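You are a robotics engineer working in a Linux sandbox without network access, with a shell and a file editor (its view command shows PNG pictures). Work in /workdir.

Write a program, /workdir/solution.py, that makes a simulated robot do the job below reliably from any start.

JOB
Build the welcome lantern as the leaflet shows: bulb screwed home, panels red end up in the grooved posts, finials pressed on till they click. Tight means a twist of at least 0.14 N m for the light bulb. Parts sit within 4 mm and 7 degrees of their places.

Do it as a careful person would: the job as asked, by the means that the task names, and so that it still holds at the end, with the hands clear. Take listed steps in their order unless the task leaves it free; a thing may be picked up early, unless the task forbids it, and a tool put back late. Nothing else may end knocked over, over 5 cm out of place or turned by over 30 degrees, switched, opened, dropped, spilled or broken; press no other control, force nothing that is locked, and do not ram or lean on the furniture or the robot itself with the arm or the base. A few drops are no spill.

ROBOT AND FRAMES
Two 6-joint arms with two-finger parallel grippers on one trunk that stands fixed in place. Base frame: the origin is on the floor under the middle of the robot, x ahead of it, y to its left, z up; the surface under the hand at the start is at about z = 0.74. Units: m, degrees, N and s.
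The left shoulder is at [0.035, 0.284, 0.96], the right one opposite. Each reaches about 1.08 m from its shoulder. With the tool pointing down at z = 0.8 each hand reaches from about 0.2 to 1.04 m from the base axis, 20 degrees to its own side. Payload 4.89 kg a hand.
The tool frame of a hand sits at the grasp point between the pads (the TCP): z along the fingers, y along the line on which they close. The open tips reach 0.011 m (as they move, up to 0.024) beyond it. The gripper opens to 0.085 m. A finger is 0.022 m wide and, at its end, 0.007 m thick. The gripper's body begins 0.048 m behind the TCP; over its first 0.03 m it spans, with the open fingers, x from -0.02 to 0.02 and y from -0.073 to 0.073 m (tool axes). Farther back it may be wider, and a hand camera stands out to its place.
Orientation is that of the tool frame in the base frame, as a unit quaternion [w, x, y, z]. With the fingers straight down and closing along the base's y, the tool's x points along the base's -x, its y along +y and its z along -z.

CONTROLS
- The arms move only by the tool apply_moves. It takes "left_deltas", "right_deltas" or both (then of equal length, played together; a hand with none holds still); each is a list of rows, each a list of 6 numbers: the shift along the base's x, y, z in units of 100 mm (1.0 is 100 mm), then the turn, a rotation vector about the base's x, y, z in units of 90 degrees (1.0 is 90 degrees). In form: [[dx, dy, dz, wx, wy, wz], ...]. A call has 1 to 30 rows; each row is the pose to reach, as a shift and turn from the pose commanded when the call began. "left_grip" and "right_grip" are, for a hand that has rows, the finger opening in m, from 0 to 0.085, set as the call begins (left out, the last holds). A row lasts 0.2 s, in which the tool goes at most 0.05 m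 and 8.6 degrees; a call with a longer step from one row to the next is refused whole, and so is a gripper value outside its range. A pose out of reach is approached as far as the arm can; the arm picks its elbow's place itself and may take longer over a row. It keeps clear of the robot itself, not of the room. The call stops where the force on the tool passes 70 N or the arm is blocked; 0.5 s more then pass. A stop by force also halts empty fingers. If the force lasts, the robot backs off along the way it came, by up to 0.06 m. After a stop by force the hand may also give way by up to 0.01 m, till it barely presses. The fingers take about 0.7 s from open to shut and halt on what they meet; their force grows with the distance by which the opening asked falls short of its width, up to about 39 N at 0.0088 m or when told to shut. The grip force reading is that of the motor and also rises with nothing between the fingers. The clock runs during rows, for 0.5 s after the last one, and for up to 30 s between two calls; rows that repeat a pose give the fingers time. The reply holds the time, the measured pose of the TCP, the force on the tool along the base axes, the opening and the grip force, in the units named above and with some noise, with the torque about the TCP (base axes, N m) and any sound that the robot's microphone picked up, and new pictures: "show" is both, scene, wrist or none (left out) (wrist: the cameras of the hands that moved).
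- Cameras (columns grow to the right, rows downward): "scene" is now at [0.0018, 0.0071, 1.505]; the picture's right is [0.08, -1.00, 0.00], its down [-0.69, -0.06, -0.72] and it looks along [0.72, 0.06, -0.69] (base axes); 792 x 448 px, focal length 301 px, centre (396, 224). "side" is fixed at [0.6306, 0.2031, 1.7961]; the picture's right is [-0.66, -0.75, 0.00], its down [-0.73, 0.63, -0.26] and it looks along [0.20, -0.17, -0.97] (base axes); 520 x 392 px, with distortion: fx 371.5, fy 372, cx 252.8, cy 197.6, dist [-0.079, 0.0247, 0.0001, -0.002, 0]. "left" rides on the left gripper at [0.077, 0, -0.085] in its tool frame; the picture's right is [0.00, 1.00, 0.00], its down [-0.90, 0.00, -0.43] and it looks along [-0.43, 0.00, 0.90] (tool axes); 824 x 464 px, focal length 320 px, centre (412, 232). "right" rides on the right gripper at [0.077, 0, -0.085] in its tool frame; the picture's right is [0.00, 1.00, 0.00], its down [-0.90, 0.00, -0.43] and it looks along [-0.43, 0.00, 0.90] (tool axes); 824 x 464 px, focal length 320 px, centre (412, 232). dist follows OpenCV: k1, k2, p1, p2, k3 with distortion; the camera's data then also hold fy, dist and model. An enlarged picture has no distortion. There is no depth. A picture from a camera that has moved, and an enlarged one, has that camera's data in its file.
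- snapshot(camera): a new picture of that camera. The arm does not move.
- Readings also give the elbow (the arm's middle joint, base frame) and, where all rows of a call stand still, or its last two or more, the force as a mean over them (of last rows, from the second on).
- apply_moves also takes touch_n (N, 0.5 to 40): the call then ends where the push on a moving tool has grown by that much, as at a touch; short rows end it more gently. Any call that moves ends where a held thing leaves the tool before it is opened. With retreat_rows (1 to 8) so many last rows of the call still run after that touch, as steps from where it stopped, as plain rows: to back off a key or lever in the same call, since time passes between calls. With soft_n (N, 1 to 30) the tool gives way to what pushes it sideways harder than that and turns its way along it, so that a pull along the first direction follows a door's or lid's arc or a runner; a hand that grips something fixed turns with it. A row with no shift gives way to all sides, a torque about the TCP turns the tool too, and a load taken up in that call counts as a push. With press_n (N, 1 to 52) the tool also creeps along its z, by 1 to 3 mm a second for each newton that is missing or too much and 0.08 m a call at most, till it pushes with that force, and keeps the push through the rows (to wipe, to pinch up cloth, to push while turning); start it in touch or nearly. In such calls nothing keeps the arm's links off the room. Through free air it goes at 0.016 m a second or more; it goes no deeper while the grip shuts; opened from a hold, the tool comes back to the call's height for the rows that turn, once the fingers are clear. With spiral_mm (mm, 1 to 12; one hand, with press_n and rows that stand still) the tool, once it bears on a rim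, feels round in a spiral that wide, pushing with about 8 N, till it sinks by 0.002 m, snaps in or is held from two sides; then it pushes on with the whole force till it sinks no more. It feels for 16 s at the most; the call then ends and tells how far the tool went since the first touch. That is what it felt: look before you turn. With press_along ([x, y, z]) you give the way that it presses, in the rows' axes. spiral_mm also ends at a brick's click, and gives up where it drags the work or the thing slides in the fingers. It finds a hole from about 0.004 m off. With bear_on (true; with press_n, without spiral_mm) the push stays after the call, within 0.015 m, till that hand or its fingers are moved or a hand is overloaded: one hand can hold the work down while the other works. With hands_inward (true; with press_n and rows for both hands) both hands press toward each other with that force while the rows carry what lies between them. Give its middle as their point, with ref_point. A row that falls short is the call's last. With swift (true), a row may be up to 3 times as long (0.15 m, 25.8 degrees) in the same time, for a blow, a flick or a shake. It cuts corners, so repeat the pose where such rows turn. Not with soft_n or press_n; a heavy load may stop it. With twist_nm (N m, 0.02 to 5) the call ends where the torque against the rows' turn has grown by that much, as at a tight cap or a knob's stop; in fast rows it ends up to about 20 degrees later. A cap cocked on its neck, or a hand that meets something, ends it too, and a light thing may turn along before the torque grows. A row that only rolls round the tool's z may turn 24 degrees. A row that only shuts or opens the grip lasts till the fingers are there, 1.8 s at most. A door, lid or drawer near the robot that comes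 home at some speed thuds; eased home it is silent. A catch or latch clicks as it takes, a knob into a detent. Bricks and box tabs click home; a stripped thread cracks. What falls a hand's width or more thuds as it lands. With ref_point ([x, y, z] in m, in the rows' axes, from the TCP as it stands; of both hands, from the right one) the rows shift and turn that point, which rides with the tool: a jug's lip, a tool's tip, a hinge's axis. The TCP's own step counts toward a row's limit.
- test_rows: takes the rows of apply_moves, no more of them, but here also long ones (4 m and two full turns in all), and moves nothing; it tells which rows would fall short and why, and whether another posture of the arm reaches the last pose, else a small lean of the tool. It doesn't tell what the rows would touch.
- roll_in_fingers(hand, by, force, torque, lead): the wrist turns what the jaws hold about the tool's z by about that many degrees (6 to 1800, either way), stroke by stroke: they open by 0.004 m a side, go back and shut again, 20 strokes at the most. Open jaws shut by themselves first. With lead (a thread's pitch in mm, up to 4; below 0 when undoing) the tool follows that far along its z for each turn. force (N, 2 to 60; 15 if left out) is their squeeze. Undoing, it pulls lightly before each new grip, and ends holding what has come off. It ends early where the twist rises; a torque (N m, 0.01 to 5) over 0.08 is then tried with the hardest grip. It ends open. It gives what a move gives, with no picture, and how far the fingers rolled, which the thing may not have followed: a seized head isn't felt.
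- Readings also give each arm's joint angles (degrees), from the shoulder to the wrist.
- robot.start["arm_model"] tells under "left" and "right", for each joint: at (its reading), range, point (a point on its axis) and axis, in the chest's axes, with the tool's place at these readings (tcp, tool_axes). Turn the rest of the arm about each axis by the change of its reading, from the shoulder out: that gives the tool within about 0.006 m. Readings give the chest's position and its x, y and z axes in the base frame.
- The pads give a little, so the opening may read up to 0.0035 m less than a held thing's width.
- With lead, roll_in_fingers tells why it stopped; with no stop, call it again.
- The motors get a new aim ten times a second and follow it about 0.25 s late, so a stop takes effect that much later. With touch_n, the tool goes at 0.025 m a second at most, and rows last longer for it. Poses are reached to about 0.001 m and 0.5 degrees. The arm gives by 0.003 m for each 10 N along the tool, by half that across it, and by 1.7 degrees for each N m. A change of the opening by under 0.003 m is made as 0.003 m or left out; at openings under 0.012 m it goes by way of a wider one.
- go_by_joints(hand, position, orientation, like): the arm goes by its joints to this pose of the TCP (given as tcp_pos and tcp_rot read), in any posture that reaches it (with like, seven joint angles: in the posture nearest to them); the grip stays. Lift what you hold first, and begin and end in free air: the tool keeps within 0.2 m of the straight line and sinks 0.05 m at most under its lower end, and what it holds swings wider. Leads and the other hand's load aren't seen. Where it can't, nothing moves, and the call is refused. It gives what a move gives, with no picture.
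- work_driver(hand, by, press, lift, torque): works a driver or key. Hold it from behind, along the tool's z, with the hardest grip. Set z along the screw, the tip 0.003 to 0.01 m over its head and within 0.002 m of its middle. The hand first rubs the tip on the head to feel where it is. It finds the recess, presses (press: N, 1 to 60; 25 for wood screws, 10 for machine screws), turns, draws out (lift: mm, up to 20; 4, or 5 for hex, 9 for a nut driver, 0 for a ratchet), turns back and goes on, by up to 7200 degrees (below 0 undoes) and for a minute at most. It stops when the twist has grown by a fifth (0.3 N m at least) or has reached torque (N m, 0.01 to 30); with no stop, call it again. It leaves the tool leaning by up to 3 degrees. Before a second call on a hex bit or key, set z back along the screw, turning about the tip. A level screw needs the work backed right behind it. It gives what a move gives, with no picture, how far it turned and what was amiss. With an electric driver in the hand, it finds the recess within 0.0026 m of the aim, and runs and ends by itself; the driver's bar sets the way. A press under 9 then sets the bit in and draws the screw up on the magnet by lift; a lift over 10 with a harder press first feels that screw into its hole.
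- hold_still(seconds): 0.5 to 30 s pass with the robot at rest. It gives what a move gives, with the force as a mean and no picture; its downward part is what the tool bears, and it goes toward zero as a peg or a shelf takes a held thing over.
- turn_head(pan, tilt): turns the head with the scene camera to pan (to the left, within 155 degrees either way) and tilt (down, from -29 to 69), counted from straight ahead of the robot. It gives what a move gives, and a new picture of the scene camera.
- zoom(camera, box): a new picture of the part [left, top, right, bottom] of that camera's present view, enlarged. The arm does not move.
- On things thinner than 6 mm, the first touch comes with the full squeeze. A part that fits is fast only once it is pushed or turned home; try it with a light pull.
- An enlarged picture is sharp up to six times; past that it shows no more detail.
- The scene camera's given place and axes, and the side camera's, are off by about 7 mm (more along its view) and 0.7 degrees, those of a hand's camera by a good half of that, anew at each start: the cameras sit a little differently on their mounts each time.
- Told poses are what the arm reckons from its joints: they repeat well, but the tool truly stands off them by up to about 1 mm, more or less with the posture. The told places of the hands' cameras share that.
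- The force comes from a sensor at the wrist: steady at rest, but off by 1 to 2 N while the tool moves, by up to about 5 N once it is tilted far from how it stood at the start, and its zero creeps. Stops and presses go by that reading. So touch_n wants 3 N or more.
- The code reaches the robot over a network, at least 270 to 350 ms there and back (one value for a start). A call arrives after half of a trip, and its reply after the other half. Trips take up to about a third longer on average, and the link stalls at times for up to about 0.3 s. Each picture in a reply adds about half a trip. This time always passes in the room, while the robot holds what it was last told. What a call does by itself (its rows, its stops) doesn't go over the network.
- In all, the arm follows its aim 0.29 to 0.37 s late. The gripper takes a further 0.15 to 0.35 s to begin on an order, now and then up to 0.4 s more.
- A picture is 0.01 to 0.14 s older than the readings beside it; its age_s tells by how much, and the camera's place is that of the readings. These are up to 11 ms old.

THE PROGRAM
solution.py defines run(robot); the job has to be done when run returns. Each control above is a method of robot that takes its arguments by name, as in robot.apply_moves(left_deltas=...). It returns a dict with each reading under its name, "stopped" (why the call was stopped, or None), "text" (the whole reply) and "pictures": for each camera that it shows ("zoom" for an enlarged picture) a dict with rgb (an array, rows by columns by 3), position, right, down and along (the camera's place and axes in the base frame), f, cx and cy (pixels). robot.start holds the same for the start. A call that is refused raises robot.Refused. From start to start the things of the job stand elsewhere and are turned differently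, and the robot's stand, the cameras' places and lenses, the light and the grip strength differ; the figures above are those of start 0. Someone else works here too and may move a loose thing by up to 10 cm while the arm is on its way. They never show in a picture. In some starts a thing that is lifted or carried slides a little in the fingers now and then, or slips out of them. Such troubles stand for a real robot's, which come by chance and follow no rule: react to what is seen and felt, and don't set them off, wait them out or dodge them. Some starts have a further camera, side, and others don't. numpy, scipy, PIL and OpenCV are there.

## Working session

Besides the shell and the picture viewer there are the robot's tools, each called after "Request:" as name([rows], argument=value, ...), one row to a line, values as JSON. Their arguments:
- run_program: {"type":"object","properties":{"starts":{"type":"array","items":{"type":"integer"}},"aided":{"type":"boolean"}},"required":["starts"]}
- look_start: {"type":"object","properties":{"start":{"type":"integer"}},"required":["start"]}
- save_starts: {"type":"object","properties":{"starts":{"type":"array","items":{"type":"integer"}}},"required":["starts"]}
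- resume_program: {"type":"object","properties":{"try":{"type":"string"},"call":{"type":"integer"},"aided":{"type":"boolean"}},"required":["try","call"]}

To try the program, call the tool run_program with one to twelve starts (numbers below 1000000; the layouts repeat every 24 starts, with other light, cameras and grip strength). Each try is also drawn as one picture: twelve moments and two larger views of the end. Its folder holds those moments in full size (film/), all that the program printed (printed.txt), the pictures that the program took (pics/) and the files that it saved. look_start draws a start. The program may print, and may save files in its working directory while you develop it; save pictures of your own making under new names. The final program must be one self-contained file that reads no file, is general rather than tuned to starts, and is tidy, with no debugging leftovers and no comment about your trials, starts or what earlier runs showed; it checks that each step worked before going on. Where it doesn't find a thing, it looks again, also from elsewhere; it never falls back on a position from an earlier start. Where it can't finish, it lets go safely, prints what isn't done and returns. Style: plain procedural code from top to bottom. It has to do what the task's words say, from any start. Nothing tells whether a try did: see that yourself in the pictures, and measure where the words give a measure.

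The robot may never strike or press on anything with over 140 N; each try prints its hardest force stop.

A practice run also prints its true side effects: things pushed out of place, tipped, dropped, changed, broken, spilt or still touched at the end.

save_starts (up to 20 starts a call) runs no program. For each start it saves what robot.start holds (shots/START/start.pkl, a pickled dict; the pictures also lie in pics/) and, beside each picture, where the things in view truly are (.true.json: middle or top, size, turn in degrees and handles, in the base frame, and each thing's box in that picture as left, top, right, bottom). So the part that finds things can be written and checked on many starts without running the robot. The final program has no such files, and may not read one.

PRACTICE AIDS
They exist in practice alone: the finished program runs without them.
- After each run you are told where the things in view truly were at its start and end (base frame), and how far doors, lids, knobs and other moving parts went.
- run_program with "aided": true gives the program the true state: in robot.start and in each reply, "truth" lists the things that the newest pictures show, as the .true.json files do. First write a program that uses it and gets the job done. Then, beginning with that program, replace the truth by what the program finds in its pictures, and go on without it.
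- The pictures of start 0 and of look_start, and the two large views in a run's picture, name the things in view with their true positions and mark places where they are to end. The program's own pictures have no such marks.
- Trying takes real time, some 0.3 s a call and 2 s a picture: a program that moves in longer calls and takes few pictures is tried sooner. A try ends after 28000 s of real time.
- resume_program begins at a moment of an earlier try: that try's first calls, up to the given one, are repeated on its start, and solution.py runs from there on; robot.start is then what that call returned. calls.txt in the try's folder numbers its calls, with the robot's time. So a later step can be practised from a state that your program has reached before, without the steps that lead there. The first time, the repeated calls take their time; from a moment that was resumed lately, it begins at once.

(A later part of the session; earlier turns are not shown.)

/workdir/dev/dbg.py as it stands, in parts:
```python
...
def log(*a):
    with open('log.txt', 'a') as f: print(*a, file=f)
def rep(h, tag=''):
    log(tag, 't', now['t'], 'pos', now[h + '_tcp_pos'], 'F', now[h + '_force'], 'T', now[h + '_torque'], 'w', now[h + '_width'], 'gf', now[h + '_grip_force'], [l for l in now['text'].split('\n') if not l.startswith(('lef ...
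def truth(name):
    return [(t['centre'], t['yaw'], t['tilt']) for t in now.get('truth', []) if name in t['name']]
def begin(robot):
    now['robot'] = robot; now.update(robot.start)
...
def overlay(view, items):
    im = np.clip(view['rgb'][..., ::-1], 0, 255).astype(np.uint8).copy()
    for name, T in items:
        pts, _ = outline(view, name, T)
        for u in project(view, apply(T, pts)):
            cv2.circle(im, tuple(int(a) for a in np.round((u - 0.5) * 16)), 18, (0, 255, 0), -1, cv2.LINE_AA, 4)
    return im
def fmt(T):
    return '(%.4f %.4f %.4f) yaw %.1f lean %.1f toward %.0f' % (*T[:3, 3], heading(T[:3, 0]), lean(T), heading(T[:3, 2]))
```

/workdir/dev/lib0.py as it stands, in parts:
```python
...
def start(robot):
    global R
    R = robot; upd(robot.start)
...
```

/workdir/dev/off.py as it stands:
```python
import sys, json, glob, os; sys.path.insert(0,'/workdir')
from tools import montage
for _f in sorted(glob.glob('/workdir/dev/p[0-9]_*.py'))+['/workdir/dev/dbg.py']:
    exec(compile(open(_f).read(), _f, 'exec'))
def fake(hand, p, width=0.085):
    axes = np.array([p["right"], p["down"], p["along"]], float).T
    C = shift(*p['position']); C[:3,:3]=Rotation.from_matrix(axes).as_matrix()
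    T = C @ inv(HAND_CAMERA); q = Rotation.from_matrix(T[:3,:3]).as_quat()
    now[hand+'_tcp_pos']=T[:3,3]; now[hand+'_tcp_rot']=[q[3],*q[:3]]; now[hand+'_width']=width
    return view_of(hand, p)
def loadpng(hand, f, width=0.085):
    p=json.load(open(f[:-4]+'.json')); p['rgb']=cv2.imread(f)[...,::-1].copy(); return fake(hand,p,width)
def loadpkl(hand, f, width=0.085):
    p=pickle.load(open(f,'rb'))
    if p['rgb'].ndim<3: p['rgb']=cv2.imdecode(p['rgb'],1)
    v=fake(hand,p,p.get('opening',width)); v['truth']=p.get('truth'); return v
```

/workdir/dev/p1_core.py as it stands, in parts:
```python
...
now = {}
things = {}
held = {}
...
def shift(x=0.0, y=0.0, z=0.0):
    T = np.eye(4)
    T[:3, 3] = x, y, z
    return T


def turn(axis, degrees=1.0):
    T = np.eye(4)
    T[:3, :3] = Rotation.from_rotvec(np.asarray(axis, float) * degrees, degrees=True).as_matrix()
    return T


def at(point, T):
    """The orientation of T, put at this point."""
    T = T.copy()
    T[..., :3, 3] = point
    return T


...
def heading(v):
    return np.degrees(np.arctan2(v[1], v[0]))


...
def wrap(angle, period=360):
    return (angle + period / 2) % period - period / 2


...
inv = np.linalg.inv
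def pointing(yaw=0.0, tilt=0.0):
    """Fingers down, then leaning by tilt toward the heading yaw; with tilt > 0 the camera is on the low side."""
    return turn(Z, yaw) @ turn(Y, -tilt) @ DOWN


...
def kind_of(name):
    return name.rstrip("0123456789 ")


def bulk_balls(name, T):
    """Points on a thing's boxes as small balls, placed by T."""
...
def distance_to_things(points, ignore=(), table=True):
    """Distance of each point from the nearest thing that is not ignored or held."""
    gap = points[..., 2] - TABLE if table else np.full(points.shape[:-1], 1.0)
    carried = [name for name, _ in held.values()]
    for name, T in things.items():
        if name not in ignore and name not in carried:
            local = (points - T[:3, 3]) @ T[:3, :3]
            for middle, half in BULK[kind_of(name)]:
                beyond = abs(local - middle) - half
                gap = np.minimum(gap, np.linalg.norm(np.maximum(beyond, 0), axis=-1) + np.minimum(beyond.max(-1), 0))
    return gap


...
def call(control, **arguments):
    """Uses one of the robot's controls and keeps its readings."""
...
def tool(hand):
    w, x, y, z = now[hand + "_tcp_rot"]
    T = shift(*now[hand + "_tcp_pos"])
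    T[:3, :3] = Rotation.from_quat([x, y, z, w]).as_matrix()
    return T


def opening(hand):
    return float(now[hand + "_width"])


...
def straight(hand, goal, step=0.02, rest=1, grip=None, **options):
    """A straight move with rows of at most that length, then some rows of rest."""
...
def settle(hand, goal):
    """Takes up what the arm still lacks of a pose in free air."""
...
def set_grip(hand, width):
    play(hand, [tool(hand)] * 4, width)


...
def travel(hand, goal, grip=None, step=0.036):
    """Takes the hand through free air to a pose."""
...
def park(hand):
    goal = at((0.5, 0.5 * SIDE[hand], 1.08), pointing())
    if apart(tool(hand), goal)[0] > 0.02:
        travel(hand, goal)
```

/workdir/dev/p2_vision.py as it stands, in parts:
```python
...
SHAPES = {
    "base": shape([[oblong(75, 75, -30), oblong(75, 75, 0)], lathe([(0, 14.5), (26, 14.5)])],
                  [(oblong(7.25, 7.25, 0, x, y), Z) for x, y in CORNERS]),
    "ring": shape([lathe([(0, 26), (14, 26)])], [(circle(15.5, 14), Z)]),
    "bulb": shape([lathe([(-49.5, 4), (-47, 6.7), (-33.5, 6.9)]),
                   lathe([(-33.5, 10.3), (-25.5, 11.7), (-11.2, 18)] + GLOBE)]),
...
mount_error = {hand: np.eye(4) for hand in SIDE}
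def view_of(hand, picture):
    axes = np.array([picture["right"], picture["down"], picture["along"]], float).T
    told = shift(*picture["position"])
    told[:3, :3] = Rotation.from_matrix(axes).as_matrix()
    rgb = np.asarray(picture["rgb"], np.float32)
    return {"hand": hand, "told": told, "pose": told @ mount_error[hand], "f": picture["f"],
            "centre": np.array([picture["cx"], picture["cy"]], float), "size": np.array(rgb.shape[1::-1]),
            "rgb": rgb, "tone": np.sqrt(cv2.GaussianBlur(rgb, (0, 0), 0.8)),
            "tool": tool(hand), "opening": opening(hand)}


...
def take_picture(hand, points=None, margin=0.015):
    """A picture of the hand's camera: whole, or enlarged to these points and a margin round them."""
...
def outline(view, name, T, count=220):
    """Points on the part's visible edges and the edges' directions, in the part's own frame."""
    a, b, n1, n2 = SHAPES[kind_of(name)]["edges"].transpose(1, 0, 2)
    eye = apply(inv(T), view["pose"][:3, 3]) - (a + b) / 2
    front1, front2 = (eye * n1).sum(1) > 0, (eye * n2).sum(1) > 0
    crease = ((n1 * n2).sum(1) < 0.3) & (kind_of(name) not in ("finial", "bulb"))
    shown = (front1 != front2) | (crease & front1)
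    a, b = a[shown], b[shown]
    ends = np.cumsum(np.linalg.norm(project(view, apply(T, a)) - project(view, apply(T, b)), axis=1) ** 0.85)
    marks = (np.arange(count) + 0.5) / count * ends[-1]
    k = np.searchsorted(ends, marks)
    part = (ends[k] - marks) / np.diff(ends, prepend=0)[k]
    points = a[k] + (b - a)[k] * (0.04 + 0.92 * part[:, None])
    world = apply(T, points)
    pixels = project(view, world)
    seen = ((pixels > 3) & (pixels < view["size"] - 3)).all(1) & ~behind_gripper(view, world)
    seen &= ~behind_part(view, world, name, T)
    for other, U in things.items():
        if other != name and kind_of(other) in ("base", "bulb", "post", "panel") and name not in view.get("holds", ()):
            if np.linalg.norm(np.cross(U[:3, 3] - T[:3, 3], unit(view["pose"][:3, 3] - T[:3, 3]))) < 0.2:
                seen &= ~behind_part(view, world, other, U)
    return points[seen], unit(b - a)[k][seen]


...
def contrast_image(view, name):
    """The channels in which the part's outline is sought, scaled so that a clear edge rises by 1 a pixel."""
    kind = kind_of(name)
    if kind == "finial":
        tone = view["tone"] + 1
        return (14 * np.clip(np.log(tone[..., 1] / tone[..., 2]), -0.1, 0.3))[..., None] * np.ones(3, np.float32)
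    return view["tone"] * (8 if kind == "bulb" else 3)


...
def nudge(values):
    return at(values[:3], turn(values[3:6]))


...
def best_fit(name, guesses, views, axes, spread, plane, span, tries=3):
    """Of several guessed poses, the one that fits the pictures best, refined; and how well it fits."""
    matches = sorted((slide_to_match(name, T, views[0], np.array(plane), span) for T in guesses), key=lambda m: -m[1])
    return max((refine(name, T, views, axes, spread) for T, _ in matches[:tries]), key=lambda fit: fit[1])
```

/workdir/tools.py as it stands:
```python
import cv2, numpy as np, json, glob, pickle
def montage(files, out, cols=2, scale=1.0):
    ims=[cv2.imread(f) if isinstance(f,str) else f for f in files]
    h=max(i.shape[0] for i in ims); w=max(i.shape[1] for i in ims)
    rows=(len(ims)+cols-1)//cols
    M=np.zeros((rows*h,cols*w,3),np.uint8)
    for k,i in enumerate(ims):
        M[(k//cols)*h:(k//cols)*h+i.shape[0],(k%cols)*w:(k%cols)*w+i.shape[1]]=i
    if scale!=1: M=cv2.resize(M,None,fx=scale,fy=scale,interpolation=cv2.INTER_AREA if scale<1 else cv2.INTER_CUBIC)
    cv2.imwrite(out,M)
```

View /workdir/pics/a.png

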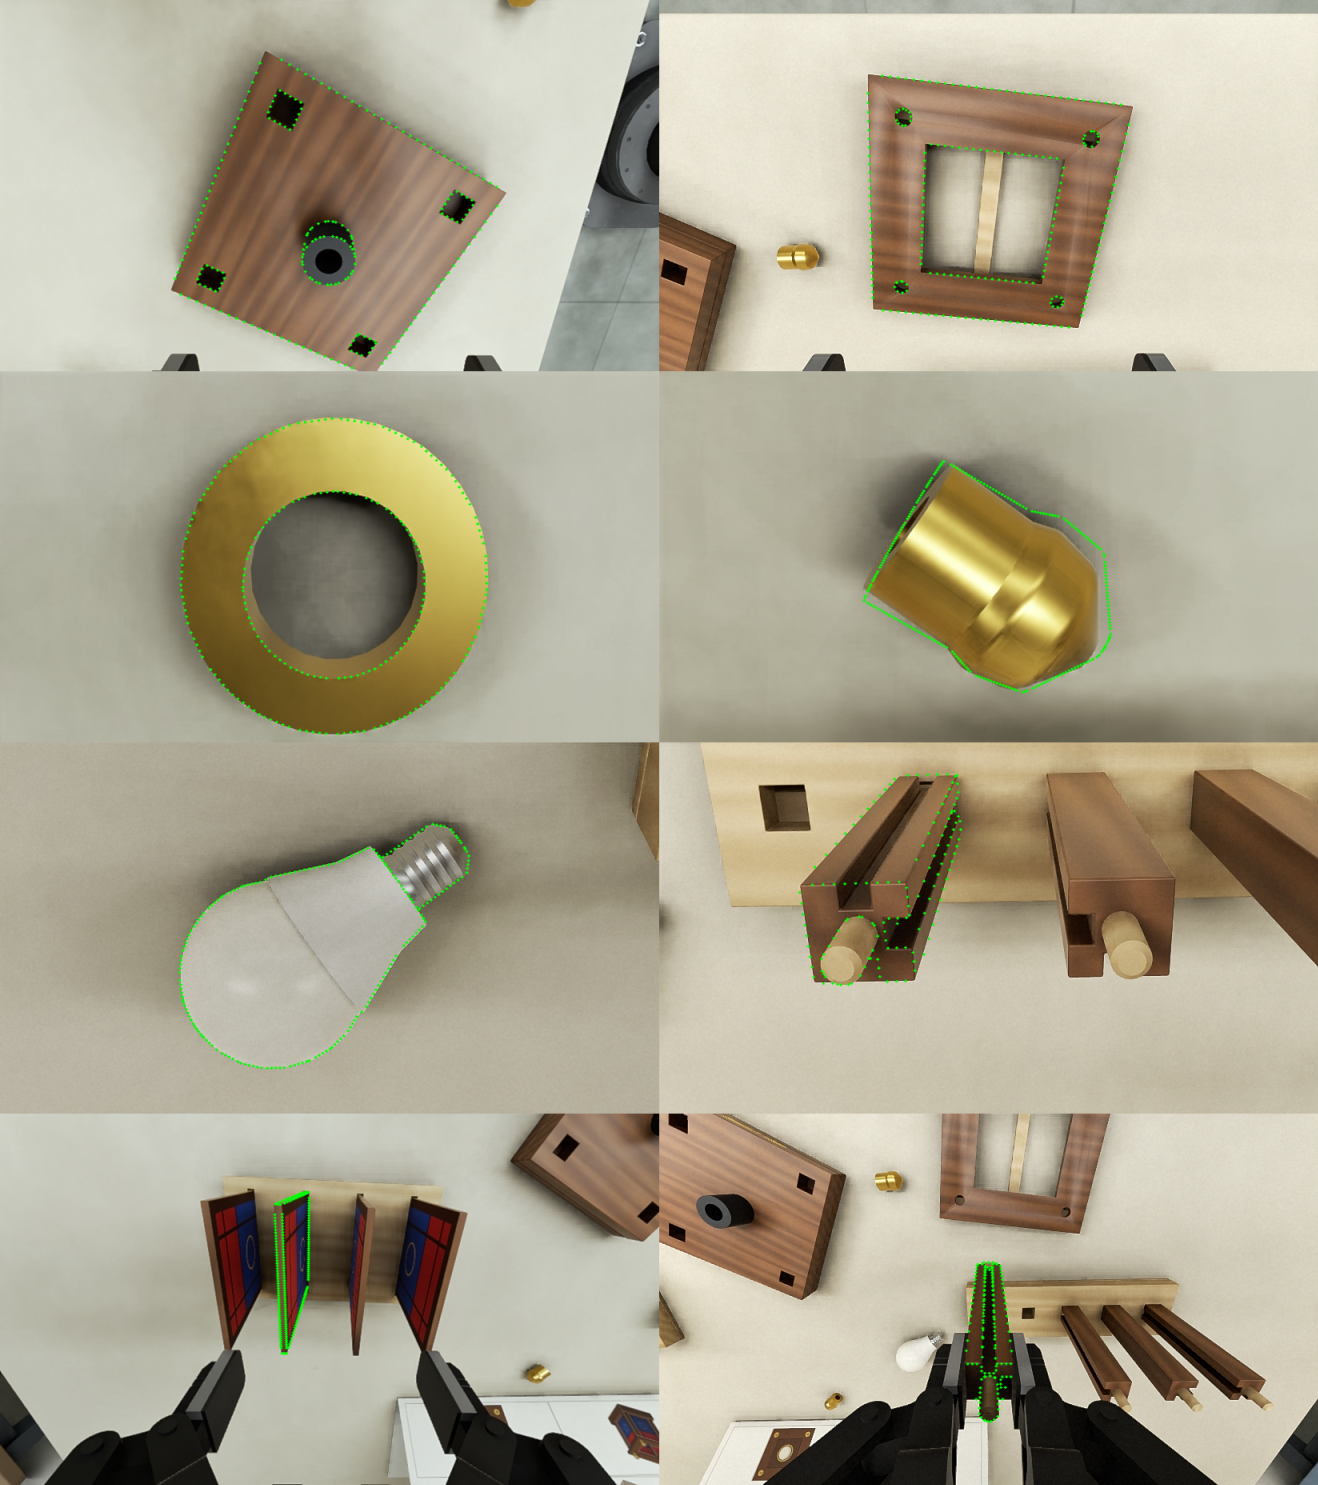

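```bash
cd /workdir; python3 - <<'EOF'
s=open('dev/p2_vision.py').read()
s=s.replace('''            "tool": tool(hand), "opening": opening(hand)}''','''            "tool": tool(hand), "opening": opening(hand),
            "around": dict(things, **{name: tool(h) @ grip for h, (name, grip) in held.items()})}''')
s=s.replace('''    for other, U in things.items():
        if other != name and kind_of(other) in ("base", "bulb", "post", "panel") and name not in view.get("holds", ()):''','''    for other, U in view["around"].items():
        if other != name and kind_of(other) in SHAPES:''')
s=s.replace('''    if kind == "finial":
        tone = view["tone"] + 1
        return (14 * np.clip(np.log(tone[..., 1] / tone[..., 2]), -0.1, 0.3))[..., None] * np.ones(3, np.float32)
    return view["tone"] * (8 if kind == "bulb" else 3)''','''    return view["tone"] * {"bulb": 8, "finial": 4}.get(kind, 3)''')
open('dev/p2_vision.py','w').write(s)
s=open('dev/p1_core.py').read()
s=s.replace('''    carried = [name for name, _ in held.values()]
    for name, T in things.items():
        if name not in ignore and name not in carried:''','''    for name, T in things.items():
        if name not in ignore:''').replace("that is not ignored or held","that is not ignored")
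open('dev/p1_core.py','w').write(s)
EOF
cat >> dev/dbg.py <<'EOF'
def keepview(view, tag):
    now['nv'] = now.get('nv', 0) + 1
    v = {k: x for k, x in view.items() if k not in ('tone', 'rgb') and isinstance(k, str)}
    v['jpg'] = cv2.imencode('.png', view['rgb'].astype(np.uint8))[1]; v['truth'] = now.get('truth'); v['held'] = dict(held)
    pickle.dump(v, open('v%03d_%s.pkl' % (now['nv'], tag.replace(' ', '')), 'wb'))
def show(view, items, tag):
    keepview(view, tag)
    cv2.imwrite('o%03d_%s.jpg' % (now['nv'], tag.replace(' ', '')), overlay(view, items))
def scene(P, k=6):
    c = now['scam']; d = np.array(P) - c['position']; z = d @ c['along']
    u, v = 396 + c['f'] * (d @ c['right']) / z, 224 + c['f'] * (d @ c['down']) / z
    call('zoom', camera='scene', box=[float(a) for a in (u - 396 / k, v - 224 / k, u + 396 / k, v + 224 / k)])
K0 = {'left': [0, -.0013, .003, -.0033, -.0019, -.0039], 'right': [-.0002, -.00302, -.00622, .00132, .00065, .00348]}
def cal0():
    for h, k in K0.items(): mount_error[h] = nudge(np.r_[k[:3], -np.degrees(k[3:])])
EOF
cat >> dev/off.py <<'EOF'
def loadview(f):
    v=pickle.load(open(f,'rb')); rgb=cv2.imdecode(v['jpg'],1).astype(np.float32)
    v['rgb']=rgb; v['tone']=np.sqrt(cv2.GaussianBlur(rgb,(0,0),0.8)); return v
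EOF
cat > dev/e5.py <<'EOF'
I4 = np.eye(4); FLAT = (.01, .01, 0, 0, 0, 10)
def look(h, name, guesses, spread=FLAT, span=0.01, plane=(X, Y), axes=I4, margin=0.012):
    v = take_picture(h, bulk_balls(name, guesses[0])[:, :3], margin)
    T, s = best_fit(name, guesses, [v], axes, spread, plane, span); log(name, fmt(T), round(s, 2), truth(kind_of(name)) if 'fin' not in name else ''); show(v, [(name, T)], name)
    return T
def run(robot):
    begin(robot); cal0(); now['scam'] = robot.start['pictures']['scene']
    things['base'] = at((.7511, -.0008, .77), turn(Z, 62.15)); things['ring'] = shift(.634, -.237, .74)
    things['frame'] = at((.695, .281, .762), turn(Z, 83.6))
    for i, y in enumerate((.298, .348, .398, .448)): things[f'post {i}'] = shift(.873, y, .892)
    for i, y in enumerate((-.199, -.249, -.298, -.343)): things[f'panel {i}'] = shift(.86, y, .873)
    park('left'); h = 'right'
    # fingertip geometry
    for tilt, fl in ((0, 0), (45, 180)):
        M = pointing(40, tilt) @ turn(Z, fl)
        travel(h, at((.66, -.45, .785), M), grip=0.02); set_grip(h, 0.02)
        straight(h, at((.66, -.45, .755), M), step=0.001, touch_n=4); rep(h, f'touch {tilt}')
        call('hold_still', seconds=0.6); rep(h)
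        straight(h, at((.66, -.45, .80), M))
    G = at((.634, -.237, .762), pointing())
    travel(h, shift(0, 0, .06) @ G, grip=0.075)
    T = look(h, 'ring', [things['ring']]); G = at(T[:3, 3] + .0225 * Z, G)
    straight(h, shift(0, 0, .015) @ G); settle(h, shift(0, 0, .015) @ G); straight(h, G, step=0.004, touch_n=5); rep(h, 'at ring')
    set_grip(h, 0); rep(h, 'closed'); held[h] = ('ring', inv(tool(h)) @ things.pop('ring'))
    straight(h, shift(0, 0, .04) @ G); rep(h, 'lifted')
    goal = at(things['base'][:3, 3], I4) @ inv(held[h][1])
    travel(h, shift(0, 0, .06) @ goal)
    B = look(h, 'base', [things['base']]); things['base'] = B
    Rg = look(h, 'ring', [tool(h) @ held[h][1]], axes=tool(h), spread=(.005, .0005, .003, .3, 4, 0), plane=(X, Z), span=.004); log(fmt(tool(h) @ held[h][1]))
    goal = at(B[:3, 3], I4) @ inv(held[h][1])
    straight(h, shift(0, 0, .03) @ goal); settle(h, shift(0, 0, .03) @ goal)
    straight(h, shift(0, 0, -.003) @ goal, step=0.002, touch_n=5); rep(h, 'ring down'); log(goal[:3, 3])
    set_grip(h, 0.07); things['ring'] = at(B[:3, 3], I4); held.pop(h)
    straight(h, shift(0, 0, .08) @ goal); park(h)
    h = 'left'
    things['bulb'] = at((.9395, .146, .7605), turn(Z, -58.7) @ turn(Y, 72))
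    G = at(things['bulb'][:3, 3], pointing(-58.7, 15)) @ shift(0, 0, -.011)
    travel(h, G @ shift(0, 0, -.06), grip=0.065)
    straight(h, G @ shift(0, 0, -.015)); straight(h, G, step=0.004, touch_n=5); rep(h, 'at bulb')
    set_grip(h, 0); rep(h, 'closed'); held[h] = ('bulb', inv(tool(h)) @ things.pop('bulb'))
    straight(h, G @ shift(0, 0, -.05)); rep(h, 'lifted')
    P = at((.70, .49, .7605), turn(Z, 140) @ turn(Y, 72)); goal = P @ inv(held[h][1])
    travel(h, shift(0, 0, .03) @ goal)
    straight(h, shift(0, 0, -.002) @ goal, step=0.002, touch_n=4); rep(h, 'bulb down')
    set_grip(h, 0.065); held.pop(h); straight(h, goal @ shift(0, 0, -.06)); things['bulb'] = P
    G = at(P[:3, 3], pointing(-40, 45) @ turn(Z, 180)) @ shift(0, 0, -.011)
    travel(h, G @ shift(0, 0, -.06))
    P = look(h, 'bulb', [at(P[:3, 3], turn(Z, a) @ turn(Y, 72)) for a in range(0, 360, 10)])
    G = at(P[:3, 3], pointing(heading(-P[:3, 2]), 45) @ turn(Z, 180)) @ shift(0, 0, -.008)
    straight(h, G @ shift(0, 0, -.04)); settle(h, G @ shift(0, 0, -.04)); straight(h, G, step=0.004, touch_n=5); rep(h, 'at bulb')
    set_grip(h, 0); rep(h, 'closed'); things.pop('bulb'); held[h] = ('bulb', inv(tool(h)) @ P)
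    straight(h, shift(0, 0, .05) @ G); rep(h, 'lifted')
    H = at(B[:3, 3] + (0.026 + 0.0495) * Z, turn(Z, 0))
    opts = [H @ turn(Z, a) @ inv(held[h][1]) for a in range(0, 360, 15)]
    goal = min(opts, key=lambda T: abs(wrap(heading(T[:3, 2]) + 30)))
    travel(h, shift(0, 0, .02) @ goal)
    Q = look(h, 'bulb', [tool(h) @ held[h][1]], axes=tool(h), spread=(.004, .001, .004, 2, 6, 2), plane=(X, Z), span=.004); log(fmt(tool(h) @ held[h][1]))
    scene(B[:3, 3] + .06 * Z)
    straight(h, shift(0, 0, .004) @ goal); settle(h, shift(0, 0, .004) @ goal)
    straight(h, shift(0, 0, -.016) @ goal, step=0.001, touch_n=4); rep(h, 'bulb in'); log(goal[:3, 3])
    scene(B[:3, 3] + .06 * Z); log(truth('bulb'))
    set_grip(h, 0.065); held.pop(h); rep(h, 'open')
    straight(h, tool(h) @ shift(0, 0, -.06)); scene(B[:3, 3] + .06 * Z); log(truth('bulb'))
EOF
cat dev/p1_core.py dev/p2_vision.py dev/dbg.py dev/e5.py > solution.py
```

```text
(no output)
```

Request:
run_program(starts=[0], aided=true)

```text
start 0: the program ran to its end; ended at 152 s after 62 calls; force stops 0; side effects: none; picture: runs/007_start0/film.png
truly, at the start (base frame, m): lantern base middle [0.751, -0.001, 0.768], turned -118.0 degrees; brass ring middle [0.634, -0.237, 0.747], turned -141.0 degrees; grooved post middle [0.871, 0.448, 0.828], turned -89.0 degrees; silk panel middle [0.863, -0.199, 0.809], turned -2.0 degrees; grooved post middle [0.872, 0.398, 0.828], turned 1.0 degrees; silk panel middle [0.861, -0.249, 0.809], turned -2.0 degrees; grooved post middle [0.873, 0.348, 0.828], turned -89.0 degrees; silk panel middle [0.859, -0.298, 0.809], turned -2.0 degrees; grooved post middle [0.874, 0.298, 0.828], turned 91.0 degrees; silk panel middle [0.857, -0.343, 0.809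], turned -2.0 degrees; top frame middle [0.695, 0.281, 0.758], turned -96.0 degrees; light bulb middle [0.933, 0.158, 0.756], turned 88.0 degrees; brass finial middle [0.726, 0.149, 0.749], turned -85.0 degrees; brass finial middle [1.037, 0.008, 0.749], turned 134.0 degrees; brass finial middle [0.651, -0.135, 0.749], turned -126.0 degrees; brass finial middle [0.64, -0.329, 0.749], turned -75.0 degrees
truly, at the end (base frame, m): lantern base middle [0.751, -0.001, 0.768], turned -118.0 degrees; brass ring middle [0.751, -0.001, 0.777], turned -141.0 degrees; grooved post middle [0.871, 0.448, 0.828], turned -89.0 degrees; silk panel middle [0.863, -0.199, 0.809], turned -2.0 degrees; grooved post middle [0.872, 0.398, 0.828], turned 1.0 degrees; silk panel middle [0.861, -0.249, 0.809], turned -2.0 degrees; grooved post middle [0.873, 0.348, 0.828], turned -89.0 degrees; silk panel middle [0.859, -0.298, 0.809], turned -2.0 degrees; grooved post middle [0.874, 0.298, 0.828], turned 91.0 degrees; silk panel middle [0.857, -0.343, 0.809], turned -2.0 degrees; top frame middle [0.695, 0.281, 0.758], turned -96.0 degrees; light bulb middle [0.751, -0.001, 0.823], turned 141.0 degrees; brass finial middle [0.726, 0.149, 0.749], turned -85.0 degrees; brass finial middle [1.037, 0.008, 0.749], turned 134.0 degrees; brass finial middle [0.651, -0.135, 0.749], turned -126.0 degrees; brass finial middle [0.64, -0.329, 0.749], turned -75.0 degrees
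```

```bash
cd /workdir; d=$(ls -d runs/* | tail -1); cat $d/log.txt; ls $d $d/pics | grep -v json | tr '\n' ' '; tail -3 $d/calls.txt
```

```text
touch 0 t 14.9 pos [0.6599, -0.45, 0.764] F [0.5, -0.3, 0.7] T [0.08, 0.07, 0.01] w 0.02 gf 0.1 ["stopped in row 25 (right hand): the force on the tool changed by as much as was asked; the commanded pose now lies on the row's line, as far along as the tool got"]
 t 16.3 pos [0.66, -0.45, 0.764] F [0.3, -0.6, 0.4] T [0.1, 0.06, 0.01] w 0.02 gf 0.1 []
touch 45 t 32.1 pos [0.6599, -0.4503, 0.7648] F [-2.5, -1.1, 1.2] T [0.1, -0.21, -0.06] w 0.02 gf 0.1 ["stopped in row 24 (right hand): the force on the tool changed by as much as was asked; the commanded pose now lies on the row's line, as far along as the tool got"]
 t 33.5 pos [0.6599, -0.4503, 0.7648] F [-2.7, -1.1, 1.1] T [0.06, -0.17, -0.08] w 0.02 gf 0.1 []
ring (0.6338 -0.2371 0.7400) yaw -0.5 lean 0.0 toward 0 0.74 [([0.634, -0.237, 0.747], -141.0, 0)]
at ring t 49.5 pos [0.6331, -0.237, 0.7626] F [0.8, -0.7, 0.6] T [0.12, 0.11, 0.0] w 0.0757 gf 0.0 []
closed t 52.1 pos [0.6331, -0.2369, 0.7627] F [0.7, -0.6, 0.2] T [0.09, 0.1, 0.0] w 0.0475 gf 37.4 []
lifted t 53.7 pos [0.6343, -0.2367, 0.8026] F [-0.4, -0.8, -0.7] T [0.14, -0.06, -0.03] w 0.0475 gf 38.2 []
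base (0.7509 -0.0009 0.7700) yaw 62.1 lean 0.0 toward 0 0.95 [([0.751, -0.001, 0.768], -118.0, 0)]
ring (0.7498 -0.0015 0.8311) yaw -0.1 lean 0.4 toward -101 0.9 [([0.75, -0.001, 0.837], -141.0, 0)]
(0.7507 -0.0012 0.8302) yaw -0.1 lean 0.4 toward -108
ring down t 69.1 pos [0.7507, -0.0012, 0.7928] F [-0.5, 0.2, 0.3] T [-0.02, -0.1, -0.01] w 0.0475 gf 37.8 ["stopped in row 18 (right hand): the force on the tool changed by as much as was asked; the commanded pose now lies on the row's line, as far along as the tool got"]
[ 0.7500195  -0.00083815  0.7927    ]
at bulb t 88.1 pos [0.9382, 0.1482, 0.7716] F [-0.4, 0.3, 0.3] T [-0.02, -0.02, 0.0] w 0.0651 gf 0.0 []
closed t 90.7 pos [0.9383, 0.1483, 0.7719] F [0.0, 0.6, 0.7] T [-0.05, 0.03, -0.02] w 0.04 gf 38.5 []
lifted t 92.5 pos [0.9307, 0.1594, 0.8191] F [-0.1, 0.4, -0.1] T [-0.05, 0.01, -0.04] w 0.04 gf 38.4 []
bulb down t 107.6 pos [0.7018, 0.4877, 0.7719] F [0.0, -0.2, 0.9] T [0.03, -0.02, 0.0] w 0.04 gf 38.4 ["stopped in row 18 (left hand): the force on the tool changed by as much as was asked; the commanded pose now lies on the row's line, as far along as the tool got"]
bulb (0.7004 0.4899 0.7605) yaw 139.4 lean 72.0 toward 139 0.84 [([0.711, 0.481, 0.756], -68.0, 72)]
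at bulb t 125.8 pos [0.6961, 0.4931, 0.766] F [-2.1, 1.5, 0.9] T [-0.09, -0.13, 0.0] w 0.0651 gf 0.0 []
closed t 128.2 pos [0.696, 0.4932, 0.7661] F [-2.0, 1.6, 1.1] T [-0.11, -0.08, -0.03] w 0.04 gf 38.4 []
lifted t 129.9 pos [0.6963, 0.4932, 0.8164] F [-1.3, 1.2, 0.4] T [-0.09, -0.08, -0.05] w 0.04 gf 38.7 []
bulb (0.7509 -0.0005 0.8652) yaw -30.0 lean 0.5 toward 140 0.83 [([0.751, 0.0, 0.851], 141.0, 0)]
(0.7511 -0.0008 0.8653) yaw -29.7 lean 0.3 toward 92
bulb in t 146.8 pos [0.7475, 0.0013, 0.845] F [-1.1, 1.6, 0.0] T [-0.17, -0.1, -0.07] w 0.04 gf 39.1 ["stopped in row 13 (left hand): the force on the tool changed by as much as was asked; the commanded pose now lies on the row's line, as far along as the tool got"]
[0.74793116 0.00114553 0.85245055]
[([0.751, -0.001, 0.823], 141.0, 0)]
open t 149.4 pos [0.7482, 0.0011, 0.8452] F [-1.1, 1.4, -0.1] T [-0.17, -0.12, -0.05] w 0.0651 gf 0.0 []
[([0.751, -0.001, 0.823], 141.0, 0)]
runs/007_start0: calls.txt film film.png log.txt o001_ring.jpg o002_base.jpg o003_ring.jpg o004_bulb.jpg o005_bulb.jpg pics printed.txt solution.py v001_ring.pkl v002_base.pkl v003_ring.pkl v004_bulb.pkl v005_bulb.pkl  runs/007_start0/pics: 000_left.png 000_right.png 000_scene.png 000_side.png 018_zoom.png 030_zoom.png 031_zoom.png 059_zoom.png 071_zoom.png 072_zoom.png 079_zoom.png 082_zoom.png 60 149.4 s apply_moves
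61 151.2 s apply_moves
62 151.5 s zoom
```

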